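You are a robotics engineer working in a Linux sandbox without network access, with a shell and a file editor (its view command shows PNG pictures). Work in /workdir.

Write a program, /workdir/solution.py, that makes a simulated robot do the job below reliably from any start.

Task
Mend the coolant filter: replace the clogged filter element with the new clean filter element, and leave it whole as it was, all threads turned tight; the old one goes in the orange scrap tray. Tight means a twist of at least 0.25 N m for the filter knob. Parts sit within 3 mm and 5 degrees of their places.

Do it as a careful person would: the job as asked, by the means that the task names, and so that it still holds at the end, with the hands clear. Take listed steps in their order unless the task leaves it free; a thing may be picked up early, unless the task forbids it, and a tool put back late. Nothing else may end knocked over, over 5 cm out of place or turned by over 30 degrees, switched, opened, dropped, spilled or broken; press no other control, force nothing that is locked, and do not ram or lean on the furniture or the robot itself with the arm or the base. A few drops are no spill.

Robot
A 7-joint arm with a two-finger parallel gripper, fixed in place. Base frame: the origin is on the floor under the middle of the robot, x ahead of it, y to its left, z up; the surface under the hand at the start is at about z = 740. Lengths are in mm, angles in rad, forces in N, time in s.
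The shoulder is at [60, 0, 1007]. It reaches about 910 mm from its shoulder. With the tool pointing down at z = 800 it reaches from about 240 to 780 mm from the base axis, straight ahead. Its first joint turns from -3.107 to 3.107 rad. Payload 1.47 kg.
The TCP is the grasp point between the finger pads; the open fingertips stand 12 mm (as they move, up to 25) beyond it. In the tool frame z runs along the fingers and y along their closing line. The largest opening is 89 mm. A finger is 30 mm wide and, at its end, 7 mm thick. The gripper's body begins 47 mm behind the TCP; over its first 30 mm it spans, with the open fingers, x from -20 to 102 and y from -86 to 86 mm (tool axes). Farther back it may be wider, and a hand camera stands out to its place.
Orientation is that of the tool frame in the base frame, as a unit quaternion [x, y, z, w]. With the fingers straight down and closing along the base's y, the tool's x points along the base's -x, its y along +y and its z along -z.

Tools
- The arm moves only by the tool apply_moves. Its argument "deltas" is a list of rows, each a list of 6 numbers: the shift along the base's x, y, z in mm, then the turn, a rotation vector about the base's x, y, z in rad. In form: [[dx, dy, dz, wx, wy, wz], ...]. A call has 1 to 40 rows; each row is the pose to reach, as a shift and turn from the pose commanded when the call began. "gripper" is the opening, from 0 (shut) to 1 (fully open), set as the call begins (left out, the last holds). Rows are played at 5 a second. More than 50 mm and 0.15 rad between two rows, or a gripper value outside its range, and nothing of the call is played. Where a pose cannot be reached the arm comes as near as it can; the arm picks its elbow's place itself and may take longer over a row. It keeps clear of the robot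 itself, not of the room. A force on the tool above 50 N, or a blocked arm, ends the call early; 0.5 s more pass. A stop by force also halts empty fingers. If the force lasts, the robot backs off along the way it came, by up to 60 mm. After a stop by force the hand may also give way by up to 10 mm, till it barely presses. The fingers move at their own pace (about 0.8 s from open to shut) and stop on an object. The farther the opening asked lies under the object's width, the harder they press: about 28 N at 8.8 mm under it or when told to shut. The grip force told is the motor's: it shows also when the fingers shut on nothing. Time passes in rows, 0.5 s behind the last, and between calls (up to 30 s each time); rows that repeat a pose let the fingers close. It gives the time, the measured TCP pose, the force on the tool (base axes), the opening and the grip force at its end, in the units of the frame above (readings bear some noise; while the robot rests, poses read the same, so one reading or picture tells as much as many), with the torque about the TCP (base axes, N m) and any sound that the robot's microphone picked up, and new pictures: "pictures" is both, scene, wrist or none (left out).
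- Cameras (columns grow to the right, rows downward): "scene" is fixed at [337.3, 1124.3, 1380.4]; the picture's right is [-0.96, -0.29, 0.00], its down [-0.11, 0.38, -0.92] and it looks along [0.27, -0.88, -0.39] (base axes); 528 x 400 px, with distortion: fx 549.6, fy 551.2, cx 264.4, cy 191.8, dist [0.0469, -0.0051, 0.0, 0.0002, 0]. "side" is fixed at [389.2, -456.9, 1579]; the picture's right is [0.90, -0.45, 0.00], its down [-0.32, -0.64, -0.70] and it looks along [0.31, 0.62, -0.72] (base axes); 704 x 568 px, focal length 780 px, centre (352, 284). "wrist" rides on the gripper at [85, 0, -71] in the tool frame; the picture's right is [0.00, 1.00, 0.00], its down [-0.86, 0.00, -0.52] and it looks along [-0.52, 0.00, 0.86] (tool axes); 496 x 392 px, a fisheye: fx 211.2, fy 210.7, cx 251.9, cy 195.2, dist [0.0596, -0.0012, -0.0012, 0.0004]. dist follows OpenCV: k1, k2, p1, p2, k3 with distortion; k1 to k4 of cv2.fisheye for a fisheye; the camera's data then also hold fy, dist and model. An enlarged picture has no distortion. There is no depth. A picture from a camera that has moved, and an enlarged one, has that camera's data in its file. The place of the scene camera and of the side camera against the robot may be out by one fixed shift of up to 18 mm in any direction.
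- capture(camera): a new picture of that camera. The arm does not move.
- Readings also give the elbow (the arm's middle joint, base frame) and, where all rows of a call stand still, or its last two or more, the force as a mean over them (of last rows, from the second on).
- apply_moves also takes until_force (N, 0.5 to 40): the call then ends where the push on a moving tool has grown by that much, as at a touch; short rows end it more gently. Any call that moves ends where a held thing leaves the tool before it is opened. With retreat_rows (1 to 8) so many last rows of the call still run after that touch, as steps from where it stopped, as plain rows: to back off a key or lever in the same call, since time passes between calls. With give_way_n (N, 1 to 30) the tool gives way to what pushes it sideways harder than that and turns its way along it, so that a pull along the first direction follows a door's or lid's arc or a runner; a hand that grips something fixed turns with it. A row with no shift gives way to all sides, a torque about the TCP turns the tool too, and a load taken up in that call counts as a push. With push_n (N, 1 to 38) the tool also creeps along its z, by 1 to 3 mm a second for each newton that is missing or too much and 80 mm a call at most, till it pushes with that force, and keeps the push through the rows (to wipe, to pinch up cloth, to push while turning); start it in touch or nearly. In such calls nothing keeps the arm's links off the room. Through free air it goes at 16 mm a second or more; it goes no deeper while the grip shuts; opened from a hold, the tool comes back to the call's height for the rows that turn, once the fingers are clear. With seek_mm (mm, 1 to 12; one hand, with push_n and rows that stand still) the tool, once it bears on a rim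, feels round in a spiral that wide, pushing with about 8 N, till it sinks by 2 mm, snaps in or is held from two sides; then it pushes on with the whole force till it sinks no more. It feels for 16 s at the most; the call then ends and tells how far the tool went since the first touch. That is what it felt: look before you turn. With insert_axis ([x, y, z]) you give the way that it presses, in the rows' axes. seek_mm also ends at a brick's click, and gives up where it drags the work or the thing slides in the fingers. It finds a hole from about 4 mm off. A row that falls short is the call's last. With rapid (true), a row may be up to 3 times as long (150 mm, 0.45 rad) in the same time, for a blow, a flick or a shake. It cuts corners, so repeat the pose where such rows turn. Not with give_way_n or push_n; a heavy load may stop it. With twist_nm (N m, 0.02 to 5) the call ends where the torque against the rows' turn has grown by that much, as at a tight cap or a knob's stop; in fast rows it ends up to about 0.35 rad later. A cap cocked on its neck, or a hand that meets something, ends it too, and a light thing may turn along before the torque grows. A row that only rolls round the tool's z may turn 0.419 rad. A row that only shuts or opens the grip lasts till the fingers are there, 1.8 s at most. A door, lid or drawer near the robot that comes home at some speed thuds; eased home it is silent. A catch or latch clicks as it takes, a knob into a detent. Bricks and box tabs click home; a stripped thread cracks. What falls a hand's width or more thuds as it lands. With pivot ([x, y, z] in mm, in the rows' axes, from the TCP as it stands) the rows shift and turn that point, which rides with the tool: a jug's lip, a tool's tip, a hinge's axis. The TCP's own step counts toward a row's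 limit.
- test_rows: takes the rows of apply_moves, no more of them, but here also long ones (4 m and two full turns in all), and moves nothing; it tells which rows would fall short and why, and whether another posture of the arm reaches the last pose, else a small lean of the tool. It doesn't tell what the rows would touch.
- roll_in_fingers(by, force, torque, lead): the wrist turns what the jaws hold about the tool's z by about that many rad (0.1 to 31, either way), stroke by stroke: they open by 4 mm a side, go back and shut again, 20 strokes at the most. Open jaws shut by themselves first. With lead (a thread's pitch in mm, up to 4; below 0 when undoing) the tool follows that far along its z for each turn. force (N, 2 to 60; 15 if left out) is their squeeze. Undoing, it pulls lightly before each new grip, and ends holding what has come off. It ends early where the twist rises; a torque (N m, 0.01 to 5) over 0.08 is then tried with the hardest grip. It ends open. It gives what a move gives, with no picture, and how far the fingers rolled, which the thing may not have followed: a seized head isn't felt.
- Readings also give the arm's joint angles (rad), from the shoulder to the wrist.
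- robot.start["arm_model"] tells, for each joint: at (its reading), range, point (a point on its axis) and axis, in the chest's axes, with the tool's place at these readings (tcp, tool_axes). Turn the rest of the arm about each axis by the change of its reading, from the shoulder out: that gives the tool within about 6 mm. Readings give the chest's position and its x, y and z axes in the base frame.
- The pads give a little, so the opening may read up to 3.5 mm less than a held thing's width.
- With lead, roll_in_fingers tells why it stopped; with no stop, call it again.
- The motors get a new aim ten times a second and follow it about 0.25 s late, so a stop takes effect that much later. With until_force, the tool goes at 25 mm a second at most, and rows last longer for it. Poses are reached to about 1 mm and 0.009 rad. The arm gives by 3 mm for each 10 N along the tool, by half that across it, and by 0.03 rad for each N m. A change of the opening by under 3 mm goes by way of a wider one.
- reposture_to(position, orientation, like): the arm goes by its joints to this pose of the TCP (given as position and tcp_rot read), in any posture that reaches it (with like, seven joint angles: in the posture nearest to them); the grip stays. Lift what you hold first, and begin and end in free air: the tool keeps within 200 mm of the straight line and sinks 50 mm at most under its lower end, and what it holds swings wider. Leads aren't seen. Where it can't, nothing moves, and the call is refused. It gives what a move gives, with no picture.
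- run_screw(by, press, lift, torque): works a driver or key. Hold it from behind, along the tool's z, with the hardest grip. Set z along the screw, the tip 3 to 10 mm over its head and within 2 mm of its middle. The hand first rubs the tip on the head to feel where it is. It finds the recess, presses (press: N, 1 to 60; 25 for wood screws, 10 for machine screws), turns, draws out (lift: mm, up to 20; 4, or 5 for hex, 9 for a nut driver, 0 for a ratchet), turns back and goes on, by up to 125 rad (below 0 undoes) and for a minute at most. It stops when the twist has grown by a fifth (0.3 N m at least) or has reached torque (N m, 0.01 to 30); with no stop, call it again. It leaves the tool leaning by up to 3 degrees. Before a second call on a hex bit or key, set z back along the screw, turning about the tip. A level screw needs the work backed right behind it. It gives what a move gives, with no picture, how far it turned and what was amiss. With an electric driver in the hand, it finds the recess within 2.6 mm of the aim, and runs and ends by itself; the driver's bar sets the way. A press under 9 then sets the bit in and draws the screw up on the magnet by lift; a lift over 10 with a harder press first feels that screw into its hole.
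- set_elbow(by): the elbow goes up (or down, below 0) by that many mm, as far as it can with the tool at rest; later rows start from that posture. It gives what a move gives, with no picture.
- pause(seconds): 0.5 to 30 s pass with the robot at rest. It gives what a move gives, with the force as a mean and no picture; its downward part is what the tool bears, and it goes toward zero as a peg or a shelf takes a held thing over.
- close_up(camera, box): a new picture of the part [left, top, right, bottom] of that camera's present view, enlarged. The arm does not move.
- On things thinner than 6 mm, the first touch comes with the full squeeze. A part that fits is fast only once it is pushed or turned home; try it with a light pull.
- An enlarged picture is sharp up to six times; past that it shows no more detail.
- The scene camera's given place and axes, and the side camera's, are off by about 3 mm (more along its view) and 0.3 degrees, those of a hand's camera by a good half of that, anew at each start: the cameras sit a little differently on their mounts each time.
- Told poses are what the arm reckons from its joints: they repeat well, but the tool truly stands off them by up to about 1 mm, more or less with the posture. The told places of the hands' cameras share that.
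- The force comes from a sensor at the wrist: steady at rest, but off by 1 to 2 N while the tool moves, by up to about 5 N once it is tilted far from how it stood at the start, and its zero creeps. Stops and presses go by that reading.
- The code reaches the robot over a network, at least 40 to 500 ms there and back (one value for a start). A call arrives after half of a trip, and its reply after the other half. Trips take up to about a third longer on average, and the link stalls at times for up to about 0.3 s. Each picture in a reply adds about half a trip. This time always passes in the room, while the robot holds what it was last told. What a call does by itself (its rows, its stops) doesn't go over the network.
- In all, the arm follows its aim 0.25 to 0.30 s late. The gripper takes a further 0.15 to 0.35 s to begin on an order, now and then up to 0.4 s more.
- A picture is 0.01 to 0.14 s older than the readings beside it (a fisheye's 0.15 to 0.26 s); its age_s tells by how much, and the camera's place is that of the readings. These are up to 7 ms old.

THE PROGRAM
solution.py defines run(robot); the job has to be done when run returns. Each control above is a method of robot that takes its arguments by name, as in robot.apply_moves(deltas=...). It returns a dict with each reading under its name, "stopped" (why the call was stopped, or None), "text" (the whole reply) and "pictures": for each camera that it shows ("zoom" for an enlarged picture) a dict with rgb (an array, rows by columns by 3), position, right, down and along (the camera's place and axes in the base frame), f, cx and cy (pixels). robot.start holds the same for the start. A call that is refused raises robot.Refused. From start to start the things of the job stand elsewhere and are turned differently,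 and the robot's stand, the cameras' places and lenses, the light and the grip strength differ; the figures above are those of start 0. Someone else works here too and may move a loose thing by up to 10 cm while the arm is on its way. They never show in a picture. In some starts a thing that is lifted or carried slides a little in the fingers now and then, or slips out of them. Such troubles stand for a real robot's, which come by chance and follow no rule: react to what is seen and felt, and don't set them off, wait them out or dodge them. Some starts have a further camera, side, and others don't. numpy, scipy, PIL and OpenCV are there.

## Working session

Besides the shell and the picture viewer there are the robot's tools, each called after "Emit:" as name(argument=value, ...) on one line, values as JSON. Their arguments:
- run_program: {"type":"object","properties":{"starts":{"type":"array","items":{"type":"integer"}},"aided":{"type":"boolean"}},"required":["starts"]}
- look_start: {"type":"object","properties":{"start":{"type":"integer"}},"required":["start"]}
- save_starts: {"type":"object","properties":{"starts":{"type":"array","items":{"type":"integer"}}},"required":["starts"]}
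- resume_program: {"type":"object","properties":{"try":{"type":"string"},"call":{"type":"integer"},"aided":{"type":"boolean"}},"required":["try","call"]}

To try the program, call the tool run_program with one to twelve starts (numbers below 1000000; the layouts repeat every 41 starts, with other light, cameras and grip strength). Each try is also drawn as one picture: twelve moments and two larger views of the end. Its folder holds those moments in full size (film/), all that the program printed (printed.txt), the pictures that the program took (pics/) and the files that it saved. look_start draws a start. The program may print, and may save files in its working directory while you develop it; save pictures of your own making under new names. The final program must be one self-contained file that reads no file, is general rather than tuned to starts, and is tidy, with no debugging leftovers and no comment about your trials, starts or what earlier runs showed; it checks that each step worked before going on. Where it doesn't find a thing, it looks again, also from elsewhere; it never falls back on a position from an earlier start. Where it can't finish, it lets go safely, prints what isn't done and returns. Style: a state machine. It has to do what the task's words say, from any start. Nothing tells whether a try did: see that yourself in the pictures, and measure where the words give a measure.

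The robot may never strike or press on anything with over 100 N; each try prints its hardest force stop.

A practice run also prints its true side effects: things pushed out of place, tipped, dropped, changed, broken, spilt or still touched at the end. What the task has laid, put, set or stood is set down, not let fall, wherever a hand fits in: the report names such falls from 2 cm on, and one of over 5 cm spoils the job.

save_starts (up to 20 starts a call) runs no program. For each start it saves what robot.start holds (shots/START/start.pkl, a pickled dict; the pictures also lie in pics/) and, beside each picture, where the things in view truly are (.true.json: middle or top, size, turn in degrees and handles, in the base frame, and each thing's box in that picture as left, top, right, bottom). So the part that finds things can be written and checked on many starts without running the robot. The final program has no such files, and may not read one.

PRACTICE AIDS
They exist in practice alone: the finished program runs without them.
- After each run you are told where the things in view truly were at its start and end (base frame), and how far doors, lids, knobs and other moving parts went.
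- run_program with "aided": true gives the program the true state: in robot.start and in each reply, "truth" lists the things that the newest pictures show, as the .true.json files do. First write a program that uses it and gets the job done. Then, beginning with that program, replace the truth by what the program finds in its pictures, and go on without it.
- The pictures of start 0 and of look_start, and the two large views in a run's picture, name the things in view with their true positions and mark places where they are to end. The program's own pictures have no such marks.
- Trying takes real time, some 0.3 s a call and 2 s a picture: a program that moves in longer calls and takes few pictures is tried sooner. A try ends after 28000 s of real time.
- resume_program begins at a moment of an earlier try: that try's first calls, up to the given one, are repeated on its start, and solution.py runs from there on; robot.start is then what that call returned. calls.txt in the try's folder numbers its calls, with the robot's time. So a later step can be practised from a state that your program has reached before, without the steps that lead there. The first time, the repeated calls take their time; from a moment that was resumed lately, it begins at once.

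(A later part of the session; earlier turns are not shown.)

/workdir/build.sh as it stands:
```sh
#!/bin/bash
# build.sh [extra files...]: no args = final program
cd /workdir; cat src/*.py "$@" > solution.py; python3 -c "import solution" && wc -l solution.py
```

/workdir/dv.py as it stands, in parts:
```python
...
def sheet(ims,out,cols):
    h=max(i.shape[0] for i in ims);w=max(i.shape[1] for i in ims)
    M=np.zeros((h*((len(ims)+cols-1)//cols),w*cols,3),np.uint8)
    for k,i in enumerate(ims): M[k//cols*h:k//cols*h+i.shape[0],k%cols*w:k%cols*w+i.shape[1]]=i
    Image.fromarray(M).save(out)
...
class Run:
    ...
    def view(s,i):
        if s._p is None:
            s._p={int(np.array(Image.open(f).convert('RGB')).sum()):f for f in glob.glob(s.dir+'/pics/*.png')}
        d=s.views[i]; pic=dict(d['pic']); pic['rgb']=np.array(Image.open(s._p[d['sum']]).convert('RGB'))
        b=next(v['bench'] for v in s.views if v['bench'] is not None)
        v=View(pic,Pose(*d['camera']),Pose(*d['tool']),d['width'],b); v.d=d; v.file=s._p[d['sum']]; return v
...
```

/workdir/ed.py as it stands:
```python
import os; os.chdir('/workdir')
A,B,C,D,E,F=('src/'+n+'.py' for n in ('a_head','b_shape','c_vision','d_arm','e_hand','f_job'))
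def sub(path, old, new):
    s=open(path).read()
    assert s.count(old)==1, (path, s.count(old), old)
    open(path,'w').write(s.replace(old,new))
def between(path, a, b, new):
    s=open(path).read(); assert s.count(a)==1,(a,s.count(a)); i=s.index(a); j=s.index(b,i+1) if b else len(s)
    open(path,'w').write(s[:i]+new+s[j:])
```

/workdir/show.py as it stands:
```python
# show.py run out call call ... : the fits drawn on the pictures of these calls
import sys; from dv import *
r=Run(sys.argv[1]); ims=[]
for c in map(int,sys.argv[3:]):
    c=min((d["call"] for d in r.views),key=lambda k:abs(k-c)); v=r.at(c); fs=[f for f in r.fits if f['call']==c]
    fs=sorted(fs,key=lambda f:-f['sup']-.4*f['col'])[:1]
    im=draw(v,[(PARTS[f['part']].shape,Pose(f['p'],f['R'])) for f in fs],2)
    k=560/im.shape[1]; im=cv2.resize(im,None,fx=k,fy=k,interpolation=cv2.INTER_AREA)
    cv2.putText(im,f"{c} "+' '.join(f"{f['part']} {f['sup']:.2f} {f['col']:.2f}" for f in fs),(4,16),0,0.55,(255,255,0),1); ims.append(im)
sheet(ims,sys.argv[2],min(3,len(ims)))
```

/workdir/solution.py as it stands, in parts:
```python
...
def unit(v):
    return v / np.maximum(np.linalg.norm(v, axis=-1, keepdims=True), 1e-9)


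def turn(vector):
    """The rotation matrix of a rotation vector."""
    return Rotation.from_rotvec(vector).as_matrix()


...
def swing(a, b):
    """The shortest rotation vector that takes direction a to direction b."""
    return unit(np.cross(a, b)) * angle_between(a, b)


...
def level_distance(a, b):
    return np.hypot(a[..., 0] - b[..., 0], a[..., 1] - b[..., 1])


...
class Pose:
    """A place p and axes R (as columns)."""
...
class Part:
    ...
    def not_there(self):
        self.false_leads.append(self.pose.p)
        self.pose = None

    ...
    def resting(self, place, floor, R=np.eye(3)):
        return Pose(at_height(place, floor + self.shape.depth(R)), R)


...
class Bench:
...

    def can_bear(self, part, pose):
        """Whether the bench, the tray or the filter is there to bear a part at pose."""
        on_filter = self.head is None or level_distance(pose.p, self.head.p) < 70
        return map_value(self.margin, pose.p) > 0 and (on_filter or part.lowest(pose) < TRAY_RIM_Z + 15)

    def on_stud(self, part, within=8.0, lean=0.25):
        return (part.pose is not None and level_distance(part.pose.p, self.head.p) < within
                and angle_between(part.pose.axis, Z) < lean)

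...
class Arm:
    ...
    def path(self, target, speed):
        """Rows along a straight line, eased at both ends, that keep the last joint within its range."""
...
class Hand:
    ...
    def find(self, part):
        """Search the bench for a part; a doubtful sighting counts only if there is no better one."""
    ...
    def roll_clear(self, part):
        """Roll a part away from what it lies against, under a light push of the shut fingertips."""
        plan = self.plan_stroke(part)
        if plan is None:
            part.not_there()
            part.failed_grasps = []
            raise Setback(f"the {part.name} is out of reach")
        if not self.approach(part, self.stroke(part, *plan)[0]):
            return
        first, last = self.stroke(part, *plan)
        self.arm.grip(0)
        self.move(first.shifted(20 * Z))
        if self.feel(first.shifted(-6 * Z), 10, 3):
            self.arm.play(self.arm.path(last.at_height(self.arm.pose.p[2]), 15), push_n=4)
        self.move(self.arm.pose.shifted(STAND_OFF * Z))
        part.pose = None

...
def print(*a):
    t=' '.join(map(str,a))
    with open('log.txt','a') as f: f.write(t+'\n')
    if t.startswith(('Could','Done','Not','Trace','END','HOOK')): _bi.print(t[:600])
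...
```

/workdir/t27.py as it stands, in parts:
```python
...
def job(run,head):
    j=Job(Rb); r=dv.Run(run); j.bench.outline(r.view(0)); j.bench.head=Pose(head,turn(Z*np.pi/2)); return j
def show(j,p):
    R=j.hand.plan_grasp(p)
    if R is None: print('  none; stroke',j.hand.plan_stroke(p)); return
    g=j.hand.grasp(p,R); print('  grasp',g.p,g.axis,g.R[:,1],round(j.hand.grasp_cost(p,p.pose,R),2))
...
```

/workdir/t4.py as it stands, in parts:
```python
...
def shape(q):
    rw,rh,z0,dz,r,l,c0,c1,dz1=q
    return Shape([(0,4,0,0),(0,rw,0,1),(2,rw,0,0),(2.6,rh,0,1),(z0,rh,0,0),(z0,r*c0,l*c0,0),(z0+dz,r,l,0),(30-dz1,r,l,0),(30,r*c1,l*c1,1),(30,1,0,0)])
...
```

```bash
cd /workdir && grep -n "FIT \[271\]" -A26 runs/028_start260/log.txt | cut -c1-200 | sed 's/M=.*w=/w=/'; python3 show.py 028_start260 v/a.png 270 274 306
```

```text
323:  FIT [271] knob n=90 p=[743.39  33.22 755.61] ax=[-0.53  0.85  0.01] tilt=89.6 sup=0.70 col=0.64 intool=[ 46.67  30.71 483.41] lean=-58.2 err=[ 1.39  0.22 -2.39] ttilt=89 1.1s
324-   [272] t=676.1 25 {'gripper': np.float64(0.55)} p=[735.6, 0.8, 929.4] F=[-0.3, 0.8, -0.1] w=48.8 g=0.1 q=[-0.1, 0.7, -0.1, 1.1, 0.4, 1.3, 2.3] el=[295.0, -24.0, 1188.0] q
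325-   [273] t=677.9 5 {'gripper': np.float64(0.55)} p=[735.4, 1.4, 852.4] F=[-0.2, 0.4, 0.0] w=48.8 g=0.1 q=[-0.1, 0.8, -0.0, 1.2, 0.5, 1.1, 2.2] el=[306.0, -23.0, 1173.0] q7=
326-  FIT [274] knob n=8 p=[741.93  32.34 758.69] ax=[-0.49  0.87  0.01] tilt=89.7 sup=0.80 col=0.54 intool=[ 5.   -4.01 99.27] lean=-170.1 err=[-0.07 -0.66  0.69] ttilt=89 0.4s
327-   [275] t=680.5 2 {'gripper': 0.0} p=[735.5, 1.0, 852.5] F=[-0.5, 0.7, -0.1] w=0.0 g=20.3 q=[-0.1, 0.8, -0.0, 1.2, 0.5, 1.1, 2.2] el=[307.0, -24.0, 1172.0] q7=2.203
328-   [276] t=681.8 2  p=[739.2, 22.8, 819.4] F=[-0.2, 0.4, 0.1] w=0.0 g=20.1 q=[-0.1, 0.9, -0.0, 1.3, 0.5, 1.0, 2.2] el=[315.0, -16.0, 1160.0] q7=2.208
329-   [277] t=685.3 16 {'until_force': 3} p=[739.6, 22.3, 800.1] F=[-0.3, 0.8, 0.7] w=0.0 g=20.2 q=[-0.1, 0.9, -0.0, 1.3, 0.5, 1.0, 2.2] el=[319.0, -17.0, 1152.0] q7=2.192 sto
330-   [278] t=686.8 7 {'until_force': 3} p=[739.5, 22.6, 800.1] F=[-0.4, 0.7, 0.4] w=0.0 g=20.0 q=[-0.1, 0.9, -0.0, 1.3, 0.5, 1.0, 2.2] el=[319.0, -16.0, 1152.0] q7=2.192 stop
331-   [279] t=690.4 14 {'push_n': 4} p=[711.6, 12.1, 780.6] F=[-0.6, 0.1, 0.5] w=0.0 g=19.5 q=[-0.1, 0.8, -0.0, 1.4, 0.5, 0.9, 2.1] el=[309.0, -19.0, 1169.0] q7=2.119
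332-   [280] t=692.1 5  p=[712.2, 12.2, 840.6] F=[-0.3, 0.6, -0.3] w=0.0 g=19.8 q=[-0.1, 0.7, -0.0, 1.4, 0.5, 1.0, 2.2] el=[293.0, -17.0, 1192.0] q7=2.171
333-   [281] t=694.0 6  p=[712.1, 12.6, 929.2] F=[-0.4, 0.7, 0.0] w=0.0 g=19.7 q=[-0.1, 0.6, -0.1, 1.3, 0.5, 1.2, 2.3] el=[275.0, -16.0, 1212.0] q7=2.258
334-   [282] t=699.8 25 {'gripper': 1.0} p=[453.3, 36.1, 1145.6] F=[-0.4, 0.8, -0.4] w=88.8 g=0.1 q=[0.1, -0.7, -0.0, 2.3, -0.0, 1.0, 0.0] el=[-84.0, -17.0, 1267.0] q7=0.014
335-   [283] t=701.0 2 {'gripper': 1.0} p=[453.4, 36.1, 1145.5] F=[-0.3, 0.8, -0.6] w=88.8 g=0.1 q=[0.1, -0.7, -0.0, 2.3, -0.0, 0.9, 0.0] el=[-84.0, -17.0, 1267.0] q7=0.014
336-  TRAY (array([616., 344., 744.]), 85) ([618.0, 343.0, 744.0], -95.0)
337-  FIT [285] knob n=90 p=[640.07 338.92 753.67] ax=[-0.28  0.88  0.38] tilt=67.6 sup=0.61 col=0.68 intool=[ -19.46 -282.97  447.2 ] lean=2.9 err=[-102.93  304.92   -1.33] ttilt=70 1.3s
338-  FIT [285] knob n=424 p=[600.81 271.9  872.  ] ax=[-0.36  0.78  0.51] tilt=59.4 sup=0.66 col=0.65 intool=[   3.08 -220.24  322.33] lean=1.7 err=[-142.19  237.9   117.  ] ttilt=70 2.0s
339-  FIT [286] knob n=90 p=[709.28 110.93 873.69] ax=[-0.   -0.02  1.  ] tilt=0.9 sup=0.34 col=0.47 intool=[ 84.19 -50.05 368.58] lean=31.0 err=[-33.72  76.93 118.69] ttilt=70 1.1s
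340-  FIT [286] knob n=327 p=[678.68  86.92 864.23] ax=[0.03 0.4  0.92] tilt=23.5 sup=0.24 col=0.02 intool=[ 51.39 -28.9  359.74] lean=35.0 err=[-64.32  52.92 109.23] ttilt=70 1.3s
341-  FIT [286] knob n=424 p=[699.8  101.74 881.77] ax=[-0.99 -0.04  0.15] tilt=81.1 sup=0.28 col=0.51 intool=[ 79.59 -41.8  356.32] lean=-50.0 err=[-43.2   67.74 126.77] ttilt=70 2.1s
342-  FIT [287] knob n=90 p=[620.13 331.35 755.02] ax=[-0.29  0.88  0.39] tilt=67.3 sup=0.61 col=0.74 intool=[ -36.34 -277.24  435.42] lean=2.4 err=[-122.87  297.35    0.02] ttilt=70 1.0s
343-  FIT [287] knob n=424 p=[591.84 265.71 878.16] ax=[-0.35  0.8   0.48] tilt=61.4 sup=0.65 col=0.69 intool=[  -1.85 -214.91  312.15] lean=0.7 err=[-151.16  231.71  123.16] ttilt=70 2.1s
344-  FIT [288] knob n=90 p=[647.05 106.95 753.23] ax=[0.94 0.01 0.35] tilt=69.2 sup=0.48 col=0.59 intool=[-31.41 -51.33 439.52] lean=100.3 err=[-95.95  72.95  -1.77] ttilt=70 1.4s
345-  FIT [288] knob n=327 p=[683.49  87.83 877.18] ax=[0.47 0.09 0.88] tilt=28.3 sup=0.27 col=0.04 intool=[ 62.25 -29.42 351.17] lean=59.3 err=[-59.51  53.83 122.18] ttilt=70 1.2s
346-  FIT [288] knob n=424 p=[614.25 107.36 869.26] ax=[0.98 0.   0.19] tilt=78.8 sup=0.43 col=0.87 intool=[  0.59 -55.15 323.33] lean=109.9 err=[-128.75   73.36  114.26] ttilt=70 2.2s
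347-  FIT [289] knob n=90 p=[650.92  23.62 763.68] ax=[-0.01 -1.   -0.02] tilt=91.4 sup=0.59 col=0.73 intool=[-29.07  31.96 428.38] lean=-70.6 err=[-92.08 -10.38   8.68] ttilt=70 1.4s
348-  FIT [289] knob n=327 p=[681.8   88.42 875.17] ax=[0.47 0.27 0.84] tilt=32.8 sup=0.21 col=0.03 intool=[ 59.8  -30.15 352.05] lean=61.6 err=[-61.2   54.42 120.17] ttilt=70 1.1s
349-  FIT [289] knob n=424 p=[646.84  22.99 781.81] ax=[-0.06 -0.99  0.1 ] tilt=84.3 sup=0.54 col=0.75 intool=[-23.24  32.15 410.72] lean=-25.3 err=[-96.16 -11.01  26.81] ttilt=70 1.7s
```

View /workdir/v/a.png

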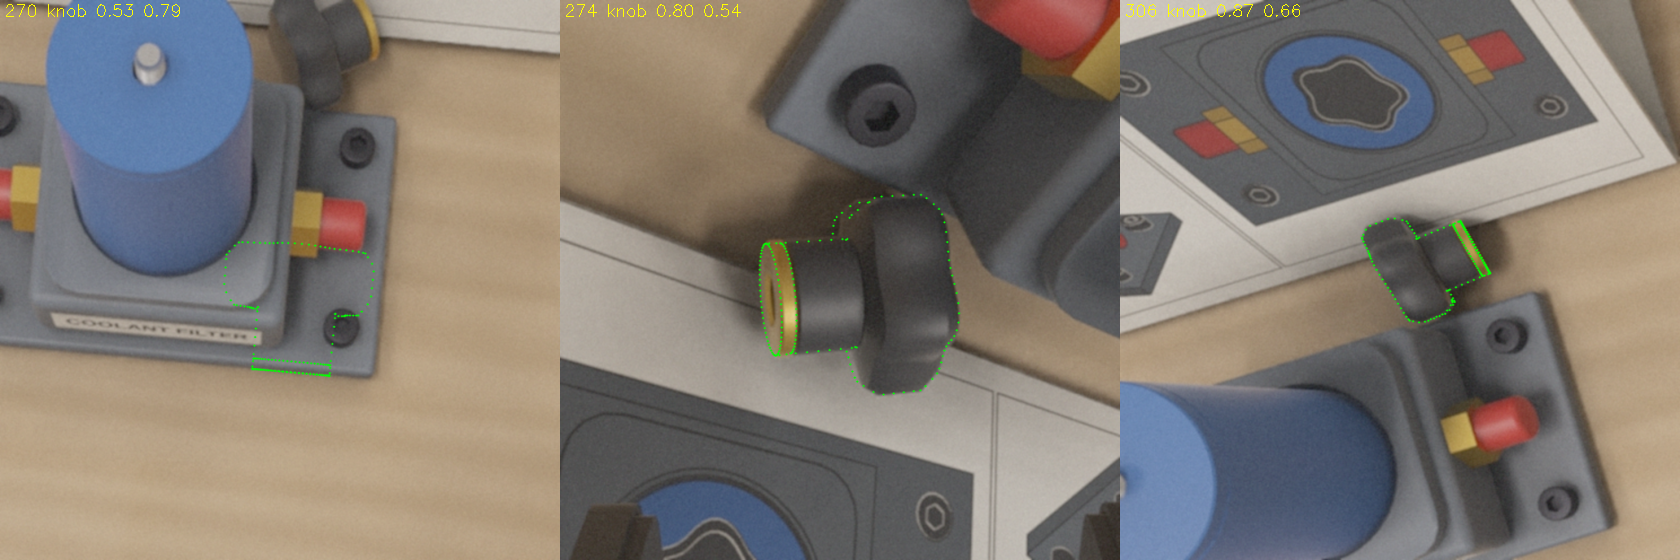

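```bash
cd /workdir && rm -rf src_028 && cp -r src src_028 && cat > /tmp/e.py <<'EOF'
import sys; sys.path.insert(0,'/workdir')
from ed import *
sub(C,'''    def can_bear(self, part, pose):''','''    def neighbours(self, part):
        """The other loose parts that were last seen close to a part."""
        return [other for other in self.parts if other is not part and other.pose is not None
                and not self.on_stud(other) and level_distance(other.pose.p, part.pose.p) < 100]

    def can_bear(self, part, pose):''')
sub(E,'''        if plan is None:
            part.not_there()
            part.failed_grasps = []
''','''        if plan is None:
            neighbours = self.bench.neighbours(part)
            part.not_there()
            part.failed_grasps = []
            for other in neighbours:    # they may no longer be in the way
                self.find(other)
''')
EOF
python3 /tmp/e.py && cat > t29.py <<'EOF'
exec(open('t27.py').read().split("j=job('027_start217'")[0])
j=job('028_start250',[730,30,740]); j.clogged.pose=j.clogged.resting(j.bench.head.p,776)
j.bowl.pose=Pose([761.8,-211.3,766],turn(swing(Z,unit(np.array([-.17,.99,0])))))
for p in (Pose([750,-208,775]),Pose([746,-313,762],turn(Y*np.pi/2))):
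    j.clean.pose=p; print([o.name for o in j.bench.neighbours(j.bowl)]); show(j,j.bowl)
EOF
python3 t29.py; ./build.sh; awk 'length>120' solution.py; python3 -m pyflakes solution.py 2>&1 | head; python3 - <<'EOF'
import ast,re,collections
s=open('/workdir/solution.py').read(); t=ast.parse(s)
names=[n.name for n in ast.walk(t) if isinstance(n,(ast.FunctionDef,ast.ClassDef))]
names+=[x.id for n in t.body if isinstance(n,ast.Assign) for g in n.targets for x in ast.walk(g) if isinstance(x,ast.Name)]
names+=[a.asname or a.name for n in t.body if isinstance(n,(ast.Import,ast.ImportFrom)) for a in n.names]
names+=list({x.attr for x in ast.walk(t) if isinstance(x,ast.Attribute) and isinstance(x.ctx,ast.Store)})
print([n for n in names if len(re.findall(r'\b'+n+r'\b',s,flags=re.I))<2])
EOF
grep -n "open(\|pickle\|truth" solution.py
```

```text
['clean element']
  none; stroke None
[]
  grasp [ 757.96 -188.96  772.82] [ 0.12 -0.72 -0.68] [-0.99 -0.17  0.  ] 1.32
1713 solution.py
python3.13: No module named pyflakes
['__matmul__']
```

Emit:
run_program(starts=[287,288,289,291,293,295,296,298,300,302,303,305], aided=false)

```text
start 287: the program ran to its end; ended at 750 s after 238 calls; force stops 0; side effects: none; picture: runs/029_start287/film.png
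truly, at the start (base frame, mm): clean filter element middle [621.0, 6.0, 775.0], turned 100.0 degrees; filter bowl middle [730.0, 30.0, 817.0], turned -90.0 degrees; filter knob middle [729.0, 30.0, 873.0], turned -90.0 degrees; orange scrap tray top [648.0, 258.0, 744.0], turned -55.0 degrees
truly, at the end (base frame, mm): clean filter element middle [730.0, 30.0, 811.0], turned 108.0 degrees; filter bowl middle [730.0, 31.0, 817.0], turned -90.0 degrees; filter knob middle [729.0, 29.0, 873.0], turned -27.0 degrees; clogged filter element middle [652.0, 260.0, 779.0], turned -63.0 degrees; orange scrap tray top [648.0, 258.0, 744.0], turned -55.0 degrees
Could not fit the clean element: the fingers have not closed on the clean element, or on more than it
Done: the element is changed, the old one is in the tray, the knob bears 0.51 N m.

start 288: the program ran to its end; ended at 660 s after 226 calls; force stops 0; side effects: none; picture: runs/029_start288/film.png
truly, at the start (base frame, mm): clean filter element middle [591.0, 26.0, 775.0], turned 129.0 degrees; filter bowl middle [730.0, 130.0, 817.0], turned -90.0 degrees; filter knob middle [729.0, 130.0, 873.0], turned -90.0 degrees; orange scrap tray top [629.0, 367.0, 744.0], turned -58.0 degrees
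truly, at the end (base frame, mm): clean filter element middle [730.0, 131.0, 811.0], turned 140.0 degrees; filter bowl middle [730.0, 131.0, 817.0], turned -88.0 degrees; filter knob middle [729.0, 129.0, 873.0], turned -23.0 degrees; clogged filter element middle [628.0, 365.0, 779.0], turned -74.0 degrees; orange scrap tray top [629.0, 367.0, 744.0], turned -58.0 degrees
Done: the element is changed, the old one is in the tray, the knob bears 0.48 N m.

start 289: the program ran to its end; ended at 958 s after 374 calls; force stops 0; side effects: none; picture: runs/029_start289/film.png
truly, at the start (base frame, mm): clean filter element middle [444.0, -83.0, 775.0], turned -170.0 degrees; filter bowl middle [680.0, -20.0, 817.0], turned -90.0 degrees; filter knob middle [679.0, -20.0, 873.0], turned -90.0 degrees; orange scrap tray top [565.0, 181.0, 744.0], turned -99.0 degrees; scrap tray middle [565.0, 181.0, 757.0], turned -99.0 degrees
truly, at the end (base frame, mm): clean filter element middle [681.0, -20.0, 811.0], turned -156.0 degrees; filter bowl middle [680.0, -20.0, 817.0], turned -67.0 degrees; filter knob middle [679.0, -21.0, 873.0], turned -42.0 degrees; clogged filter element middle [564.0, 181.0, 779.0], turned -78.0 degrees; orange scrap tray top [565.0, 181.0, 744.0], turned -99.0 degrees; scrap tray middle [565.0, 181.0, 757.0], turned -99.0 degrees
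Could not put the bowl back: a move was stopped: stopped in row 8: the held thing left the tool; the commanded pose is now the measured one
Could not put the bowl back: the bowl slipped out of the fingers
Could not put the bowl back: the bowl slipped out of the fingers
Done: the element is changed, the old one is in the tray, the knob bears 0.50 N m.

start 291: the program ran to its end; ended at 649 s after 226 calls; force stops 0; side effects: none; picture: runs/029_start291/film.png
truly, at the start (base frame, mm): clean filter element middle [750.0, -208.0, 775.0], turned 173.0 degrees; filter bowl middle [730.0, 30.0, 817.0], turned -90.0 degrees; filter knob middle [729.0, 30.0, 873.0], turned -90.0 degrees; orange scrap tray top [595.0, 271.0, 744.0], turned -126.0 degrees
truly, at the end (base frame, mm): clean filter element middle [730.0, 31.0, 811.0], turned 145.0 degrees; filter bowl middle [730.0, 31.0, 817.0], turned -92.0 degrees; filter knob middle [729.0, 29.0, 873.0], turned -31.0 degrees; clogged filter element middle [599.0, 272.0, 779.0], turned -63.0 degrees; orange scrap tray top [595.0, 271.0, 744.0], turned -126.0 degrees
Done: the element is changed, the old one is in the tray, the knob bears 0.42 N m.

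start 293: the program ran to its end; ended at 753 s after 248 calls; force stops 0; side effects: none; picture: runs/029_start293/film.png
truly, at the start (base frame, mm): clean filter element middle [692.0, -54.0, 775.0], turned 111.0 degrees; filter bowl middle [630.0, 130.0, 817.0], turned -90.0 degrees; filter knob middle [629.0, 130.0, 873.0], turned -90.0 degrees; orange scrap tray top [586.0, 370.0, 744.0], turned -116.0 degrees
truly, at the end (base frame, mm): clean filter element middle [630.0, 131.0, 811.0], turned 132.0 degrees; filter bowl middle [630.0, 131.0, 817.0], turned -103.0 degrees; filter knob middle [630.0, 129.0, 873.0], turned 15.0 degrees; clogged filter element middle [584.0, 373.0, 779.0], turned -73.0 degrees; orange scrap tray top [586.0, 370.0, 744.0], turned -116.0 degrees
Done: the element is changed, the old one is in the tray, the knob bears 0.44 N m.

start 295: the program ran to its end; ended at 676 s after 226 calls; force stops 0; side effects: none; picture: runs/029_start295/film.png
truly, at the start (base frame, mm): clean filter element middle [644.0, -111.0, 775.0], turned 95.0 degrees; filter bowl middle [730.0, -20.0, 817.0], turned -90.0 degrees; filter knob middle [729.0, -20.0, 873.0], turned -90.0 degrees; orange scrap tray top [607.0, 224.0, 744.0], turned -85.0 degrees
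truly, at the end (base frame, mm): clean filter element middle [730.0, -20.0, 811.0], turned 107.0 degrees; filter bowl middle [730.0, -19.0, 817.0], turned -92.0 degrees; filter knob middle [729.0, -21.0, 873.0], turned -36.0 degrees; clogged filter element middle [603.0, 225.0, 779.0], turned -58.0 degrees; orange scrap tray top [607.0, 224.0, 744.0], turned -85.0 degrees
Done: the element is changed, the old one is in the tray, the knob bears 0.42 N m.

start 296: the program ran to its end; ended at 732 s after 235 calls; force stops 0; side effects: none; picture: runs/029_start296/film.png
truly, at the start (base frame, mm): clean filter element middle [704.0, -123.0, 775.0], turned -150.0 degrees; filter bowl middle [680.0, 130.0, 817.0], turned -90.0 degrees; filter knob middle [679.0, 130.0, 873.0], turned -90.0 degrees; orange scrap tray top [564.0, 311.0, 744.0], turned -118.0 degrees
truly, at the end (base frame, mm): clean filter element middle [680.0, 130.0, 811.0], turned -143.0 degrees; filter bowl middle [680.0, 130.0, 817.0], turned -79.0 degrees; filter knob middle [680.0, 129.0, 873.0], turned -22.0 degrees; clogged filter element middle [568.0, 309.0, 779.0], turned -72.0 degrees; orange scrap tray top [564.0, 311.0, 744.0], turned -118.0 degrees
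Done: the element is changed, the old one is in the tray, the knob bears 0.44 N m.

start 298: the program ran to its end; ended at 686 s after 232 calls; force stops 0; side effects: none; picture: runs/029_start298/film.png
truly, at the start (base frame, mm): clean filter element middle [644.0, -45.0, 775.0], turned -89.0 degrees; filter bowl middle [630.0, 130.0, 817.0], turned -90.0 degrees; filter knob middle [629.0, 130.0, 873.0], turned -90.0 degrees; orange scrap tray top [515.0, 335.0, 744.0], turned -115.0 degrees
truly, at the end (base frame, mm): clean filter element middle [631.0, 130.0, 811.0], turned -70.0 degrees; filter bowl middle [630.0, 130.0, 817.0], turned -76.0 degrees; filter knob middle [630.0, 129.0, 873.0], turned 18.0 degrees; clogged filter element middle [516.0, 333.0, 779.0], turned -73.0 degrees; orange scrap tray top [515.0, 335.0, 744.0], turned -115.0 degrees
Done: the element is changed, the old one is in the tray, the knob bears 0.42 N m.

start 300: the program ran to its end; ended at 1220 s after 546 calls; force stops 0; side effects: cf bowl on the floor; cf worn was dropped, not set down; picture: runs/029_start300/film.png
truly, at the start (base frame, mm): clean filter element middle [439.0, -93.0, 775.0], turned 28.0 degrees; filter bowl middle [630.0, 80.0, 817.0], turned -90.0 degrees; filter knob middle [629.0, 80.0, 873.0], turned -90.0 degrees; orange scrap tray top [562.0, 290.0, 744.0], turned -55.0 degrees
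truly, at the end (base frame, mm): clean filter element middle [630.0, 81.0, 811.0], turned 30.0 degrees; filter bowl middle [1758.0, 1609.0, 27.0], turned -160.0 degrees; filter knob middle [482.0, 80.0, 755.0], turned 101.0 degrees; clogged filter element middle [564.0, 292.0, 779.0], turned -26.0 degrees; orange scrap tray top [563.0, 290.0, 744.0], turned -55.0 degrees; scrap tray middle [563.0, 290.0, 757.0], turned -55.0 degrees
Could not put the clogged element in the scrap tray: the clogged element slipped out of the fingers
Could not put the bowl back: a move was stopped: stopped in row 8: the held thing left the tool; the commanded pose is now the measured one
Could not put the bowl back: a move was stopped: stopped in row 8: the held thing left the tool; the commanded pose is now the measured one
Could not put the bowl back: a move was stopped: stopped in row 12: the held thing left the tool; the commanded pose is now the measured one
Could not put the bowl back: the bowl slipped out of the fingers
Could not put the bowl back: the bowl is nowhere to be seen
Could not put the bowl back: the bowl is nowhere to be seen
Could not put the bowl back: the bowl is nowhere to be seen
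Not done: put the bowl back; start the knob on its thread; screw the knob down; make sure that the knob is tight; look the work over

start 302: the program ran to its end; ended at 933 s after 320 calls; force stops 0; side effects: none; picture: runs/029_start302/film.png
truly, at the start (base frame, mm): clean filter element middle [566.0, -49.0, 775.0], turned 84.0 degrees; filter bowl middle [630.0, 130.0, 817.0], turned -90.0 degrees; filter knob middle [629.0, 130.0, 873.0], turned -90.0 degrees; orange scrap tray top [456.0, 244.0, 744.0], turned -102.0 degrees; scrap tray middle [456.0, 244.0, 757.0], turned -102.0 degrees
truly, at the end (base frame, mm): clean filter element middle [630.0, 130.0, 811.0], turned 99.0 degrees; filter bowl middle [630.0, 130.0, 817.0], turned -61.0 degrees; filter knob middle [629.0, 129.0, 873.0], turned -24.0 degrees; clogged filter element middle [452.0, 244.0, 779.0], turned -75.0 degrees; orange scrap tray top [448.0, 243.0, 744.0], turned -103.0 degrees; scrap tray middle [448.0, 243.0, 757.0], turned -103.0 degrees
Could not put the bowl back: a move was stopped: stopped in row 8: the held thing left the tool; the commanded pose is now the measured one
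Done: the element is changed, the old one is in the tray, the knob bears 0.49 N m.

start 303: the program ran to its end; ended at 669 s after 249 calls; force stops 0; side effects: none; picture: runs/029_start303/film.png
truly, at the start (base frame, mm): clean filter element middle [814.0, -49.0, 775.0], turned -139.0 degrees; filter bowl middle [680.0, -20.0, 817.0], turned -90.0 degrees; filter knob middle [679.0, -20.0, 873.0], turned -90.0 degrees; orange scrap tray top [556.0, 201.0, 744.0], turned -128.0 degrees
truly, at the end (base frame, mm): clean filter element middle [680.0, -19.0, 811.0], turned 170.0 degrees; filter bowl middle [680.0, -19.0, 817.0], turned -82.0 degrees; filter knob middle [679.0, -21.0, 873.0], turned -36.0 degrees; clogged filter element middle [556.0, 196.0, 779.0], turned -58.0 degrees; orange scrap tray top [556.0, 201.0, 744.0], turned -128.0 degrees; scrap tray middle [556.0, 201.0, 757.0], turned -128.0 degrees
Done: the element is changed, the old one is in the tray, the knob bears 0.44 N m.

start 305: the program ran to its end; ended at 752 s after 257 calls; force stops 0; side effects: none; picture: runs/029_start305/film.png
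truly, at the start (base frame, mm): clean filter element middle [485.0, -239.0, 775.0], turned 54.0 degrees; filter bowl middle [630.0, -20.0, 817.0], turned -90.0 degrees; filter knob middle [629.0, -20.0, 873.0], turned -90.0 degrees; orange scrap tray top [498.0, 225.0, 744.0], turned -107.0 degrees
truly, at the end (base frame, mm): clean filter element middle [631.0, -20.0, 811.0], turned 82.0 degrees; filter bowl middle [631.0, -20.0, 817.0], turned -72.0 degrees; filter knob middle [630.0, -21.0, 873.0], turned 4.0 degrees; clogged filter element middle [500.0, 228.0, 779.0], turned -58.0 degrees; orange scrap tray top [498.0, 225.0, 744.0], turned -107.0 degrees; scrap tray middle [498.0, 225.0, 757.0], turned -107.0 degrees
Could not lift off the bowl: the bowl slipped out of the fingers
Done: the element is changed, the old one is in the tray, the knob bears 0.45 N m.
```

```bash
cd /workdir; cp solution.py fallback_029.py; ls runs/029_start300 runs/029_start300/film; sed -n 85,300p runs/029_start300/calls.txt | cut -c1-170
```

```text
runs/029_start300:
calls.txt
film
film.png
pics
printed.txt
solution.py

runs/029_start300/film:
00_0s.png
01_24s.png
02_46s.png
03_138s.png
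04_263s.png
05_328s.png
06_432s.png
07_537s.png
08_664s.png
09_820s.png
10_1012s.png
11_1220s.png
85 333.3 s apply_moves
86 334.8 s apply_moves
87 336.2 s apply_moves
88 338.2 s apply_moves
89 338.3 s close_up
90 340.0 s apply_moves
91 342.2 s apply_moves
92 343.2 s apply_moves
93 343.5 s close_up
94 345.0 s apply_moves
95 348.0 s apply_moves
96 348.1 s close_up
97 349.6 s apply_moves
98 351.2 s apply_moves
99 356.6 s apply_moves
100 356.7 s close_up
101 360.2 s apply_moves
102 361.0 s apply_moves
103 362.6 s apply_moves
104 363.7 s apply_moves
105 368.4 s apply_moves
106 369.4 s apply_moves
107 369.5 s capture
108 370.7 s close_up
109 375.6 s apply_moves
110 377.2 s apply_moves
111 377.3 s close_up
112 378.8 s apply_moves
113 382.0 s apply_moves
114 382.1 s close_up
115 384.2 s apply_moves
116 386.0 s apply_moves
117 388.2 s apply_moves
118 388.3 s close_up
119 391.4 s apply_moves
120 392.4 s apply_moves
121 392.5 s capture
122 395.3 s apply_moves
123 395.4 s capture
124 397.2 s apply_moves
125 397.3 s close_up
126 400.4 s apply_moves
127 402.3 s apply_moves
128 403.7 s apply_moves
129 405.3 s apply_moves
130 407.3 s apply_moves
131 407.4 s close_up
132 410.1 s apply_moves
133 413.5 s apply_moves
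134 415.2 s apply_moves
135 415.3 s close_up
136 418.7 s apply_moves
137 422.3 s apply_moves
138 423.3 s apply_moves
139 423.4 s capture
140 424.6 s close_up
141 430.1 s apply_moves
142 431.7 s apply_moves
143 431.8 s close_up
144 433.6 s apply_moves
145 436.8 s apply_moves
146 437.0 s close_up
147 439.3 s apply_moves
148 441.2 s apply_moves
149 443.4 s apply_moves
150 443.6 s close_up
151 446.8 s apply_moves
152 447.8 s apply_moves
153 447.9 s close_up
154 449.6 s apply_moves
155 450.6 s apply_moves
156 453.0 s apply_moves
157 455.2 s apply_moves
158 457.6 s apply_moves
159 461.1 s apply_moves
160 463.5 s apply_moves
161 465.1 s apply_moves
162 465.1 s close_up
163 467.3 s apply_moves
164 469.3 s apply_moves
165 469.4 s close_up
166 471.7 s apply_moves
167 473.9 s apply_moves
168 475.6 s apply_moves
169 475.7 s close_up
170 477.3 s apply_moves
171 480.6 s apply_moves
172 480.6 s close_up
173 482.7 s apply_moves
174 484.5 s apply_moves
175 486.8 s apply_moves
176 488.0 s apply_moves
177 489.5 s apply_moves
178 490.5 s apply_moves
179 494.1 s apply_moves
180 495.1 s apply_moves
181 495.2 s capture
182 496.5 s close_up
183 499.0 s close_up
184 503.5 s close_up
185 505.8 s close_up
186 508.4 s close_up
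187 510.8 s close_up
188 513.0 s close_up
189 515.1 s close_up
190 520.3 s apply_moves
191 521.3 s apply_moves
192 521.4 s capture
193 522.7 s close_up
194 527.5 s apply_moves
195 529.3 s apply_moves
196 529.5 s close_up
197 531.6 s apply_moves
198 531.7 s close_up
199 533.4 s apply_moves
200 536.6 s apply_moves
201 536.7 s close_up
202 538.7 s apply_moves
203 540.5 s apply_moves
204 543.0 s apply_moves
205 543.1 s close_up
206 550.5 s apply_moves
207 552.1 s apply_moves
208 554.6 s apply_moves
209 556.2 s reposture_to
210 558.9 s apply_moves
211 559.9 s apply_moves
212 560.0 s capture
213 562.3 s apply_moves
214 562.4 s close_up
215 565.6 s apply_moves
216 567.6 s apply_moves
217 568.9 s apply_moves
218 570.6 s apply_moves
219 572.6 s apply_moves
220 572.7 s close_up
221 576.0 s apply_moves
222 578.8 s apply_moves
223 580.4 s apply_moves
224 580.5 s close_up
225 583.2 s apply_moves
226 586.0 s apply_moves
227 587.8 s apply_moves
228 587.9 s close_up
229 589.5 s apply_moves
230 592.7 s apply_moves
231 592.8 s close_up
232 595.1 s apply_moves
233 596.9 s apply_moves
234 599.1 s apply_moves
235 599.2 s close_up
236 604.6 s apply_moves
237 605.6 s apply_moves
238 605.7 s capture
239 608.1 s apply_moves
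240 608.2 s close_up
241 611.6 s apply_moves
242 613.5 s apply_moves
243 615.0 s apply_moves
244 616.4 s apply_moves
245 618.5 s apply_moves
246 618.6 s close_up
247 621.6 s apply_moves
248 625.4 s apply_moves
249 627.2 s apply_moves
250 627.3 s close_up
251 629.0 s apply_moves
252 632.2 s apply_moves
253 632.4 s close_up
254 634.5 s apply_moves
255 636.4 s apply_moves
256 638.8 s apply_moves
257 639.1 s close_up
258 644.5 s apply_moves
259 645.5 s apply_moves
260 645.6 s capture
261 647.9 s apply_moves
262 648.0 s close_up
263 651.2 s apply_moves
264 653.0 s apply_moves
265 654.5 s apply_moves
266 656.1 s apply_moves
267 658.1 s apply_moves
268 658.2 s close_up
269 661.3 s apply_moves
270 663.7 s apply_moves
271 665.4 s apply_moves
272 665.5 s close_up
273 667.2 s apply_moves
274 670.4 s apply_moves
275 670.5 s close_up
276 672.8 s apply_moves
277 674.7 s apply_moves
278 676.8 s apply_moves
279 678.0 s apply_moves
280 679.7 s apply_moves
281 680.7 s apply_moves
282 684.4 s apply_moves
283 685.4 s apply_moves
284 685.5 s capture
285 686.7 s close_up
286 691.8 s apply_moves
287 693.4 s apply_moves
288 693.5 s close_up
289 695.8 s apply_moves
290 696.1 s close_up
291 697.8 s apply_moves
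292 700.8 s apply_moves
293 700.9 s close_up
294 703.2 s apply_moves
295 705.0 s apply_moves
296 707.6 s apply_moves
297 707.7 s close_up
298 709.3 s apply_moves
299 712.2 s apply_moves
300 713.4 s apply_moves
```

View /workdir/runs/029_start300/film.png

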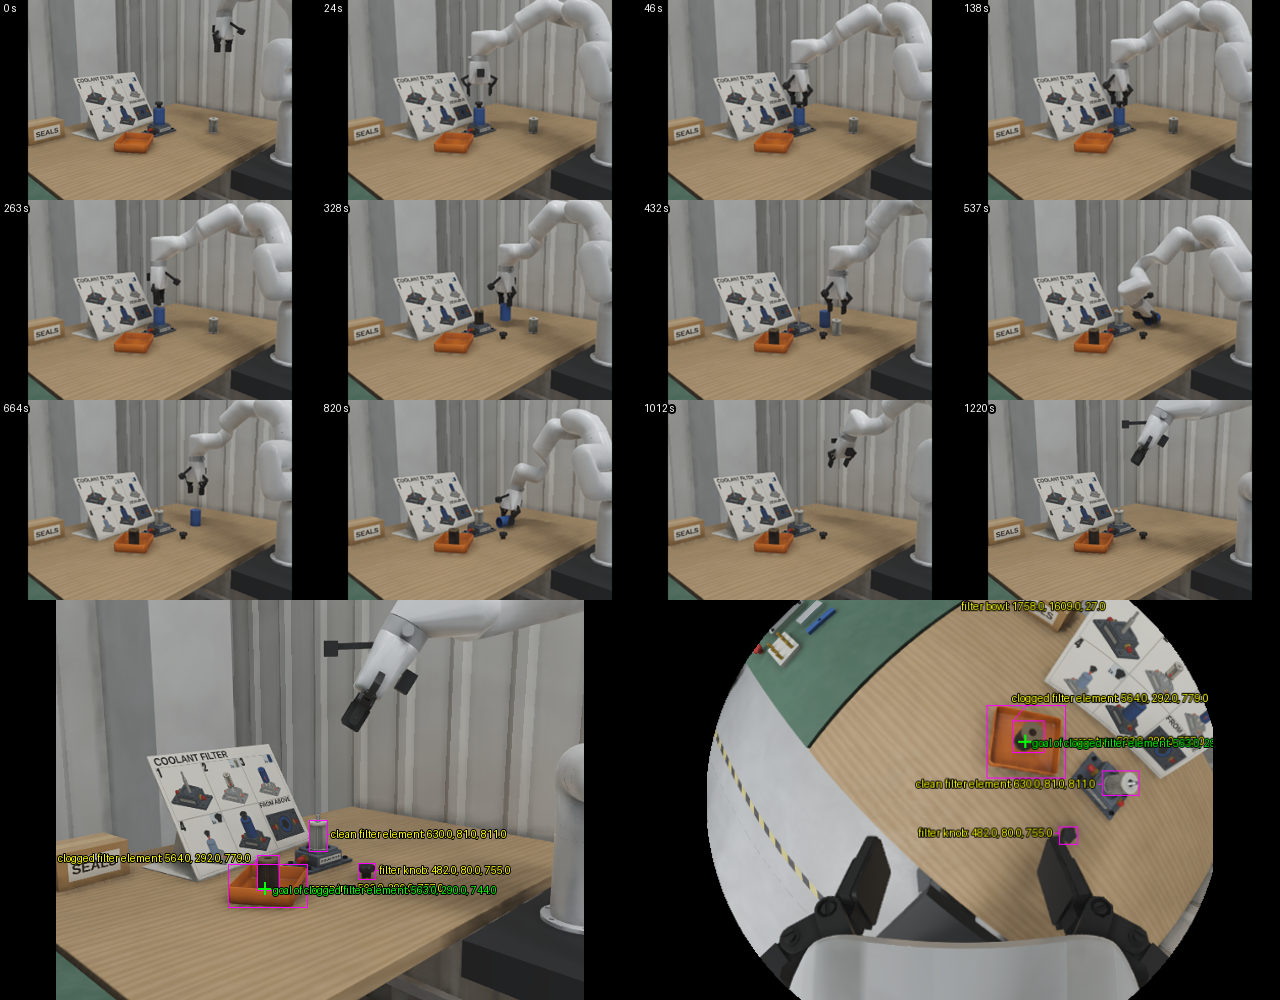

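```bash
cd /workdir && ls runs/029_start300/pics | head -8; ls runs/029_start300/pics | wc -l; cat > pics.py <<'EOF'
import sys,glob,cv2,numpy as np
from PIL import Image
from dv import sheet
d='runs/'+sys.argv[1]; calls=[int(l.split()[0]) for l in open(d+'/calls.txt') if l.split()[-1] in('capture','close_up')]
fs=sorted(f for f in glob.glob(d+'/pics/*.png') if '/000_' not in f); print(len(calls),len(fs))
ims=[]
for c in map(int,sys.argv[3:]):
    k=int(np.argmin([abs(c-x) for x in calls])); im=np.array(Image.open(fs[k]).convert('RGB')); s=400/im.shape[1]
    im=cv2.resize(im,None,fx=s,fy=s,interpolation=cv2.INTER_AREA); cv2.putText(im,str(calls[k]),(4,16),0,0.6,(255,255,0),2); ims.append(im)
sheet(ims,sys.argv[2],min(4,len(ims)))
EOF
python3 pics.py 029_start300 v/a.png 100 108 125 131 172 205 235 275
```

```text
000_scene.json
000_scene.png
000_side.json
000_side.png
000_wrist.json
000_wrist.png
005_wrist.json
005_wrist.png
482
238 238
```

View /workdir/v/a.png

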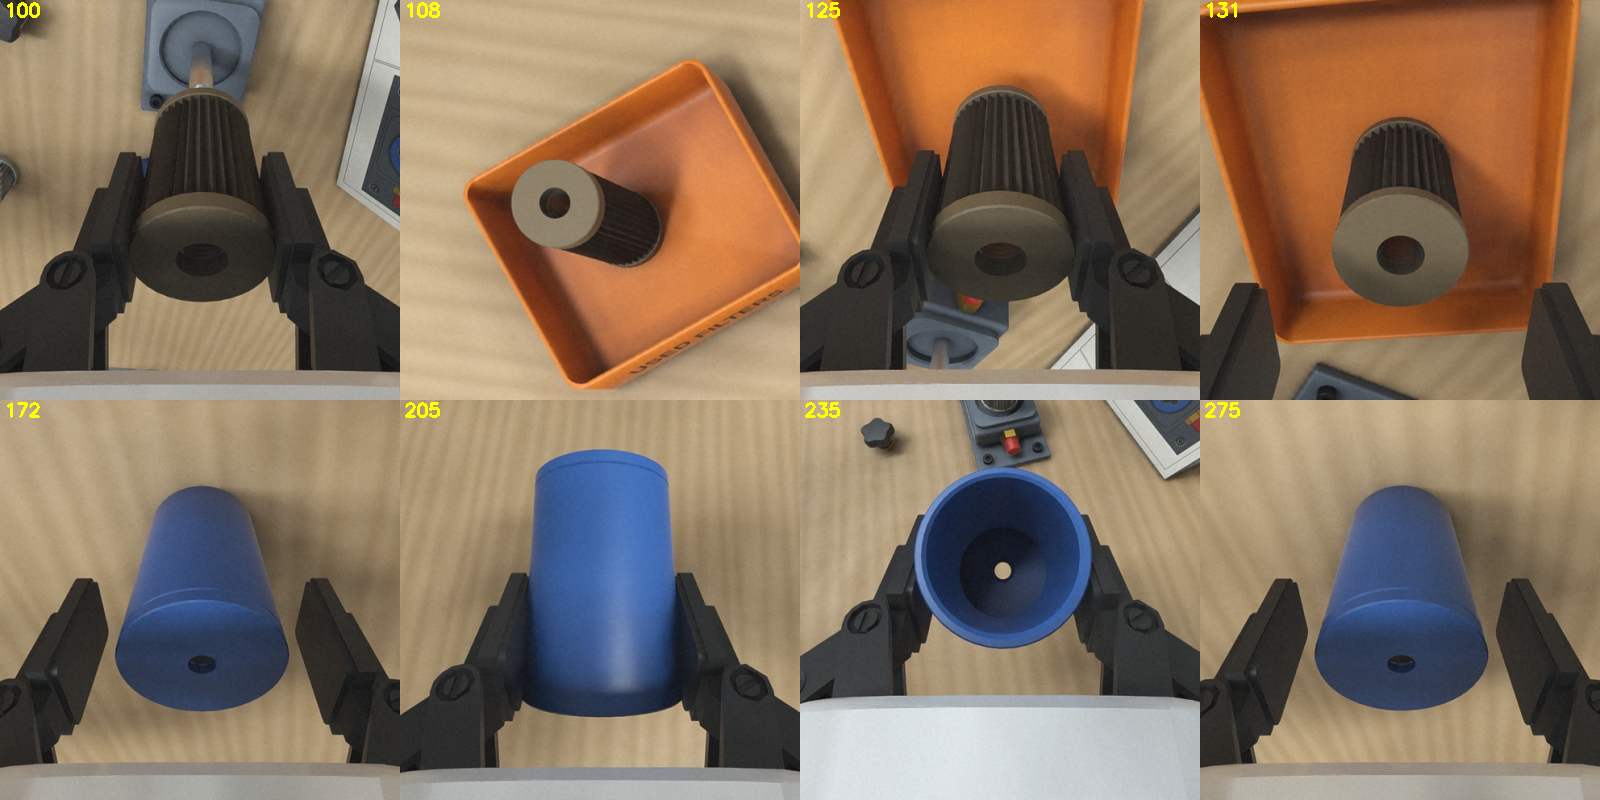

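```bash
cd /workdir && python3 pics.py 029_start300 v/a.png 192 196 198 214 220 224 228 240 246 250 257 262 284 297 320 350
```

```text
238 238
```

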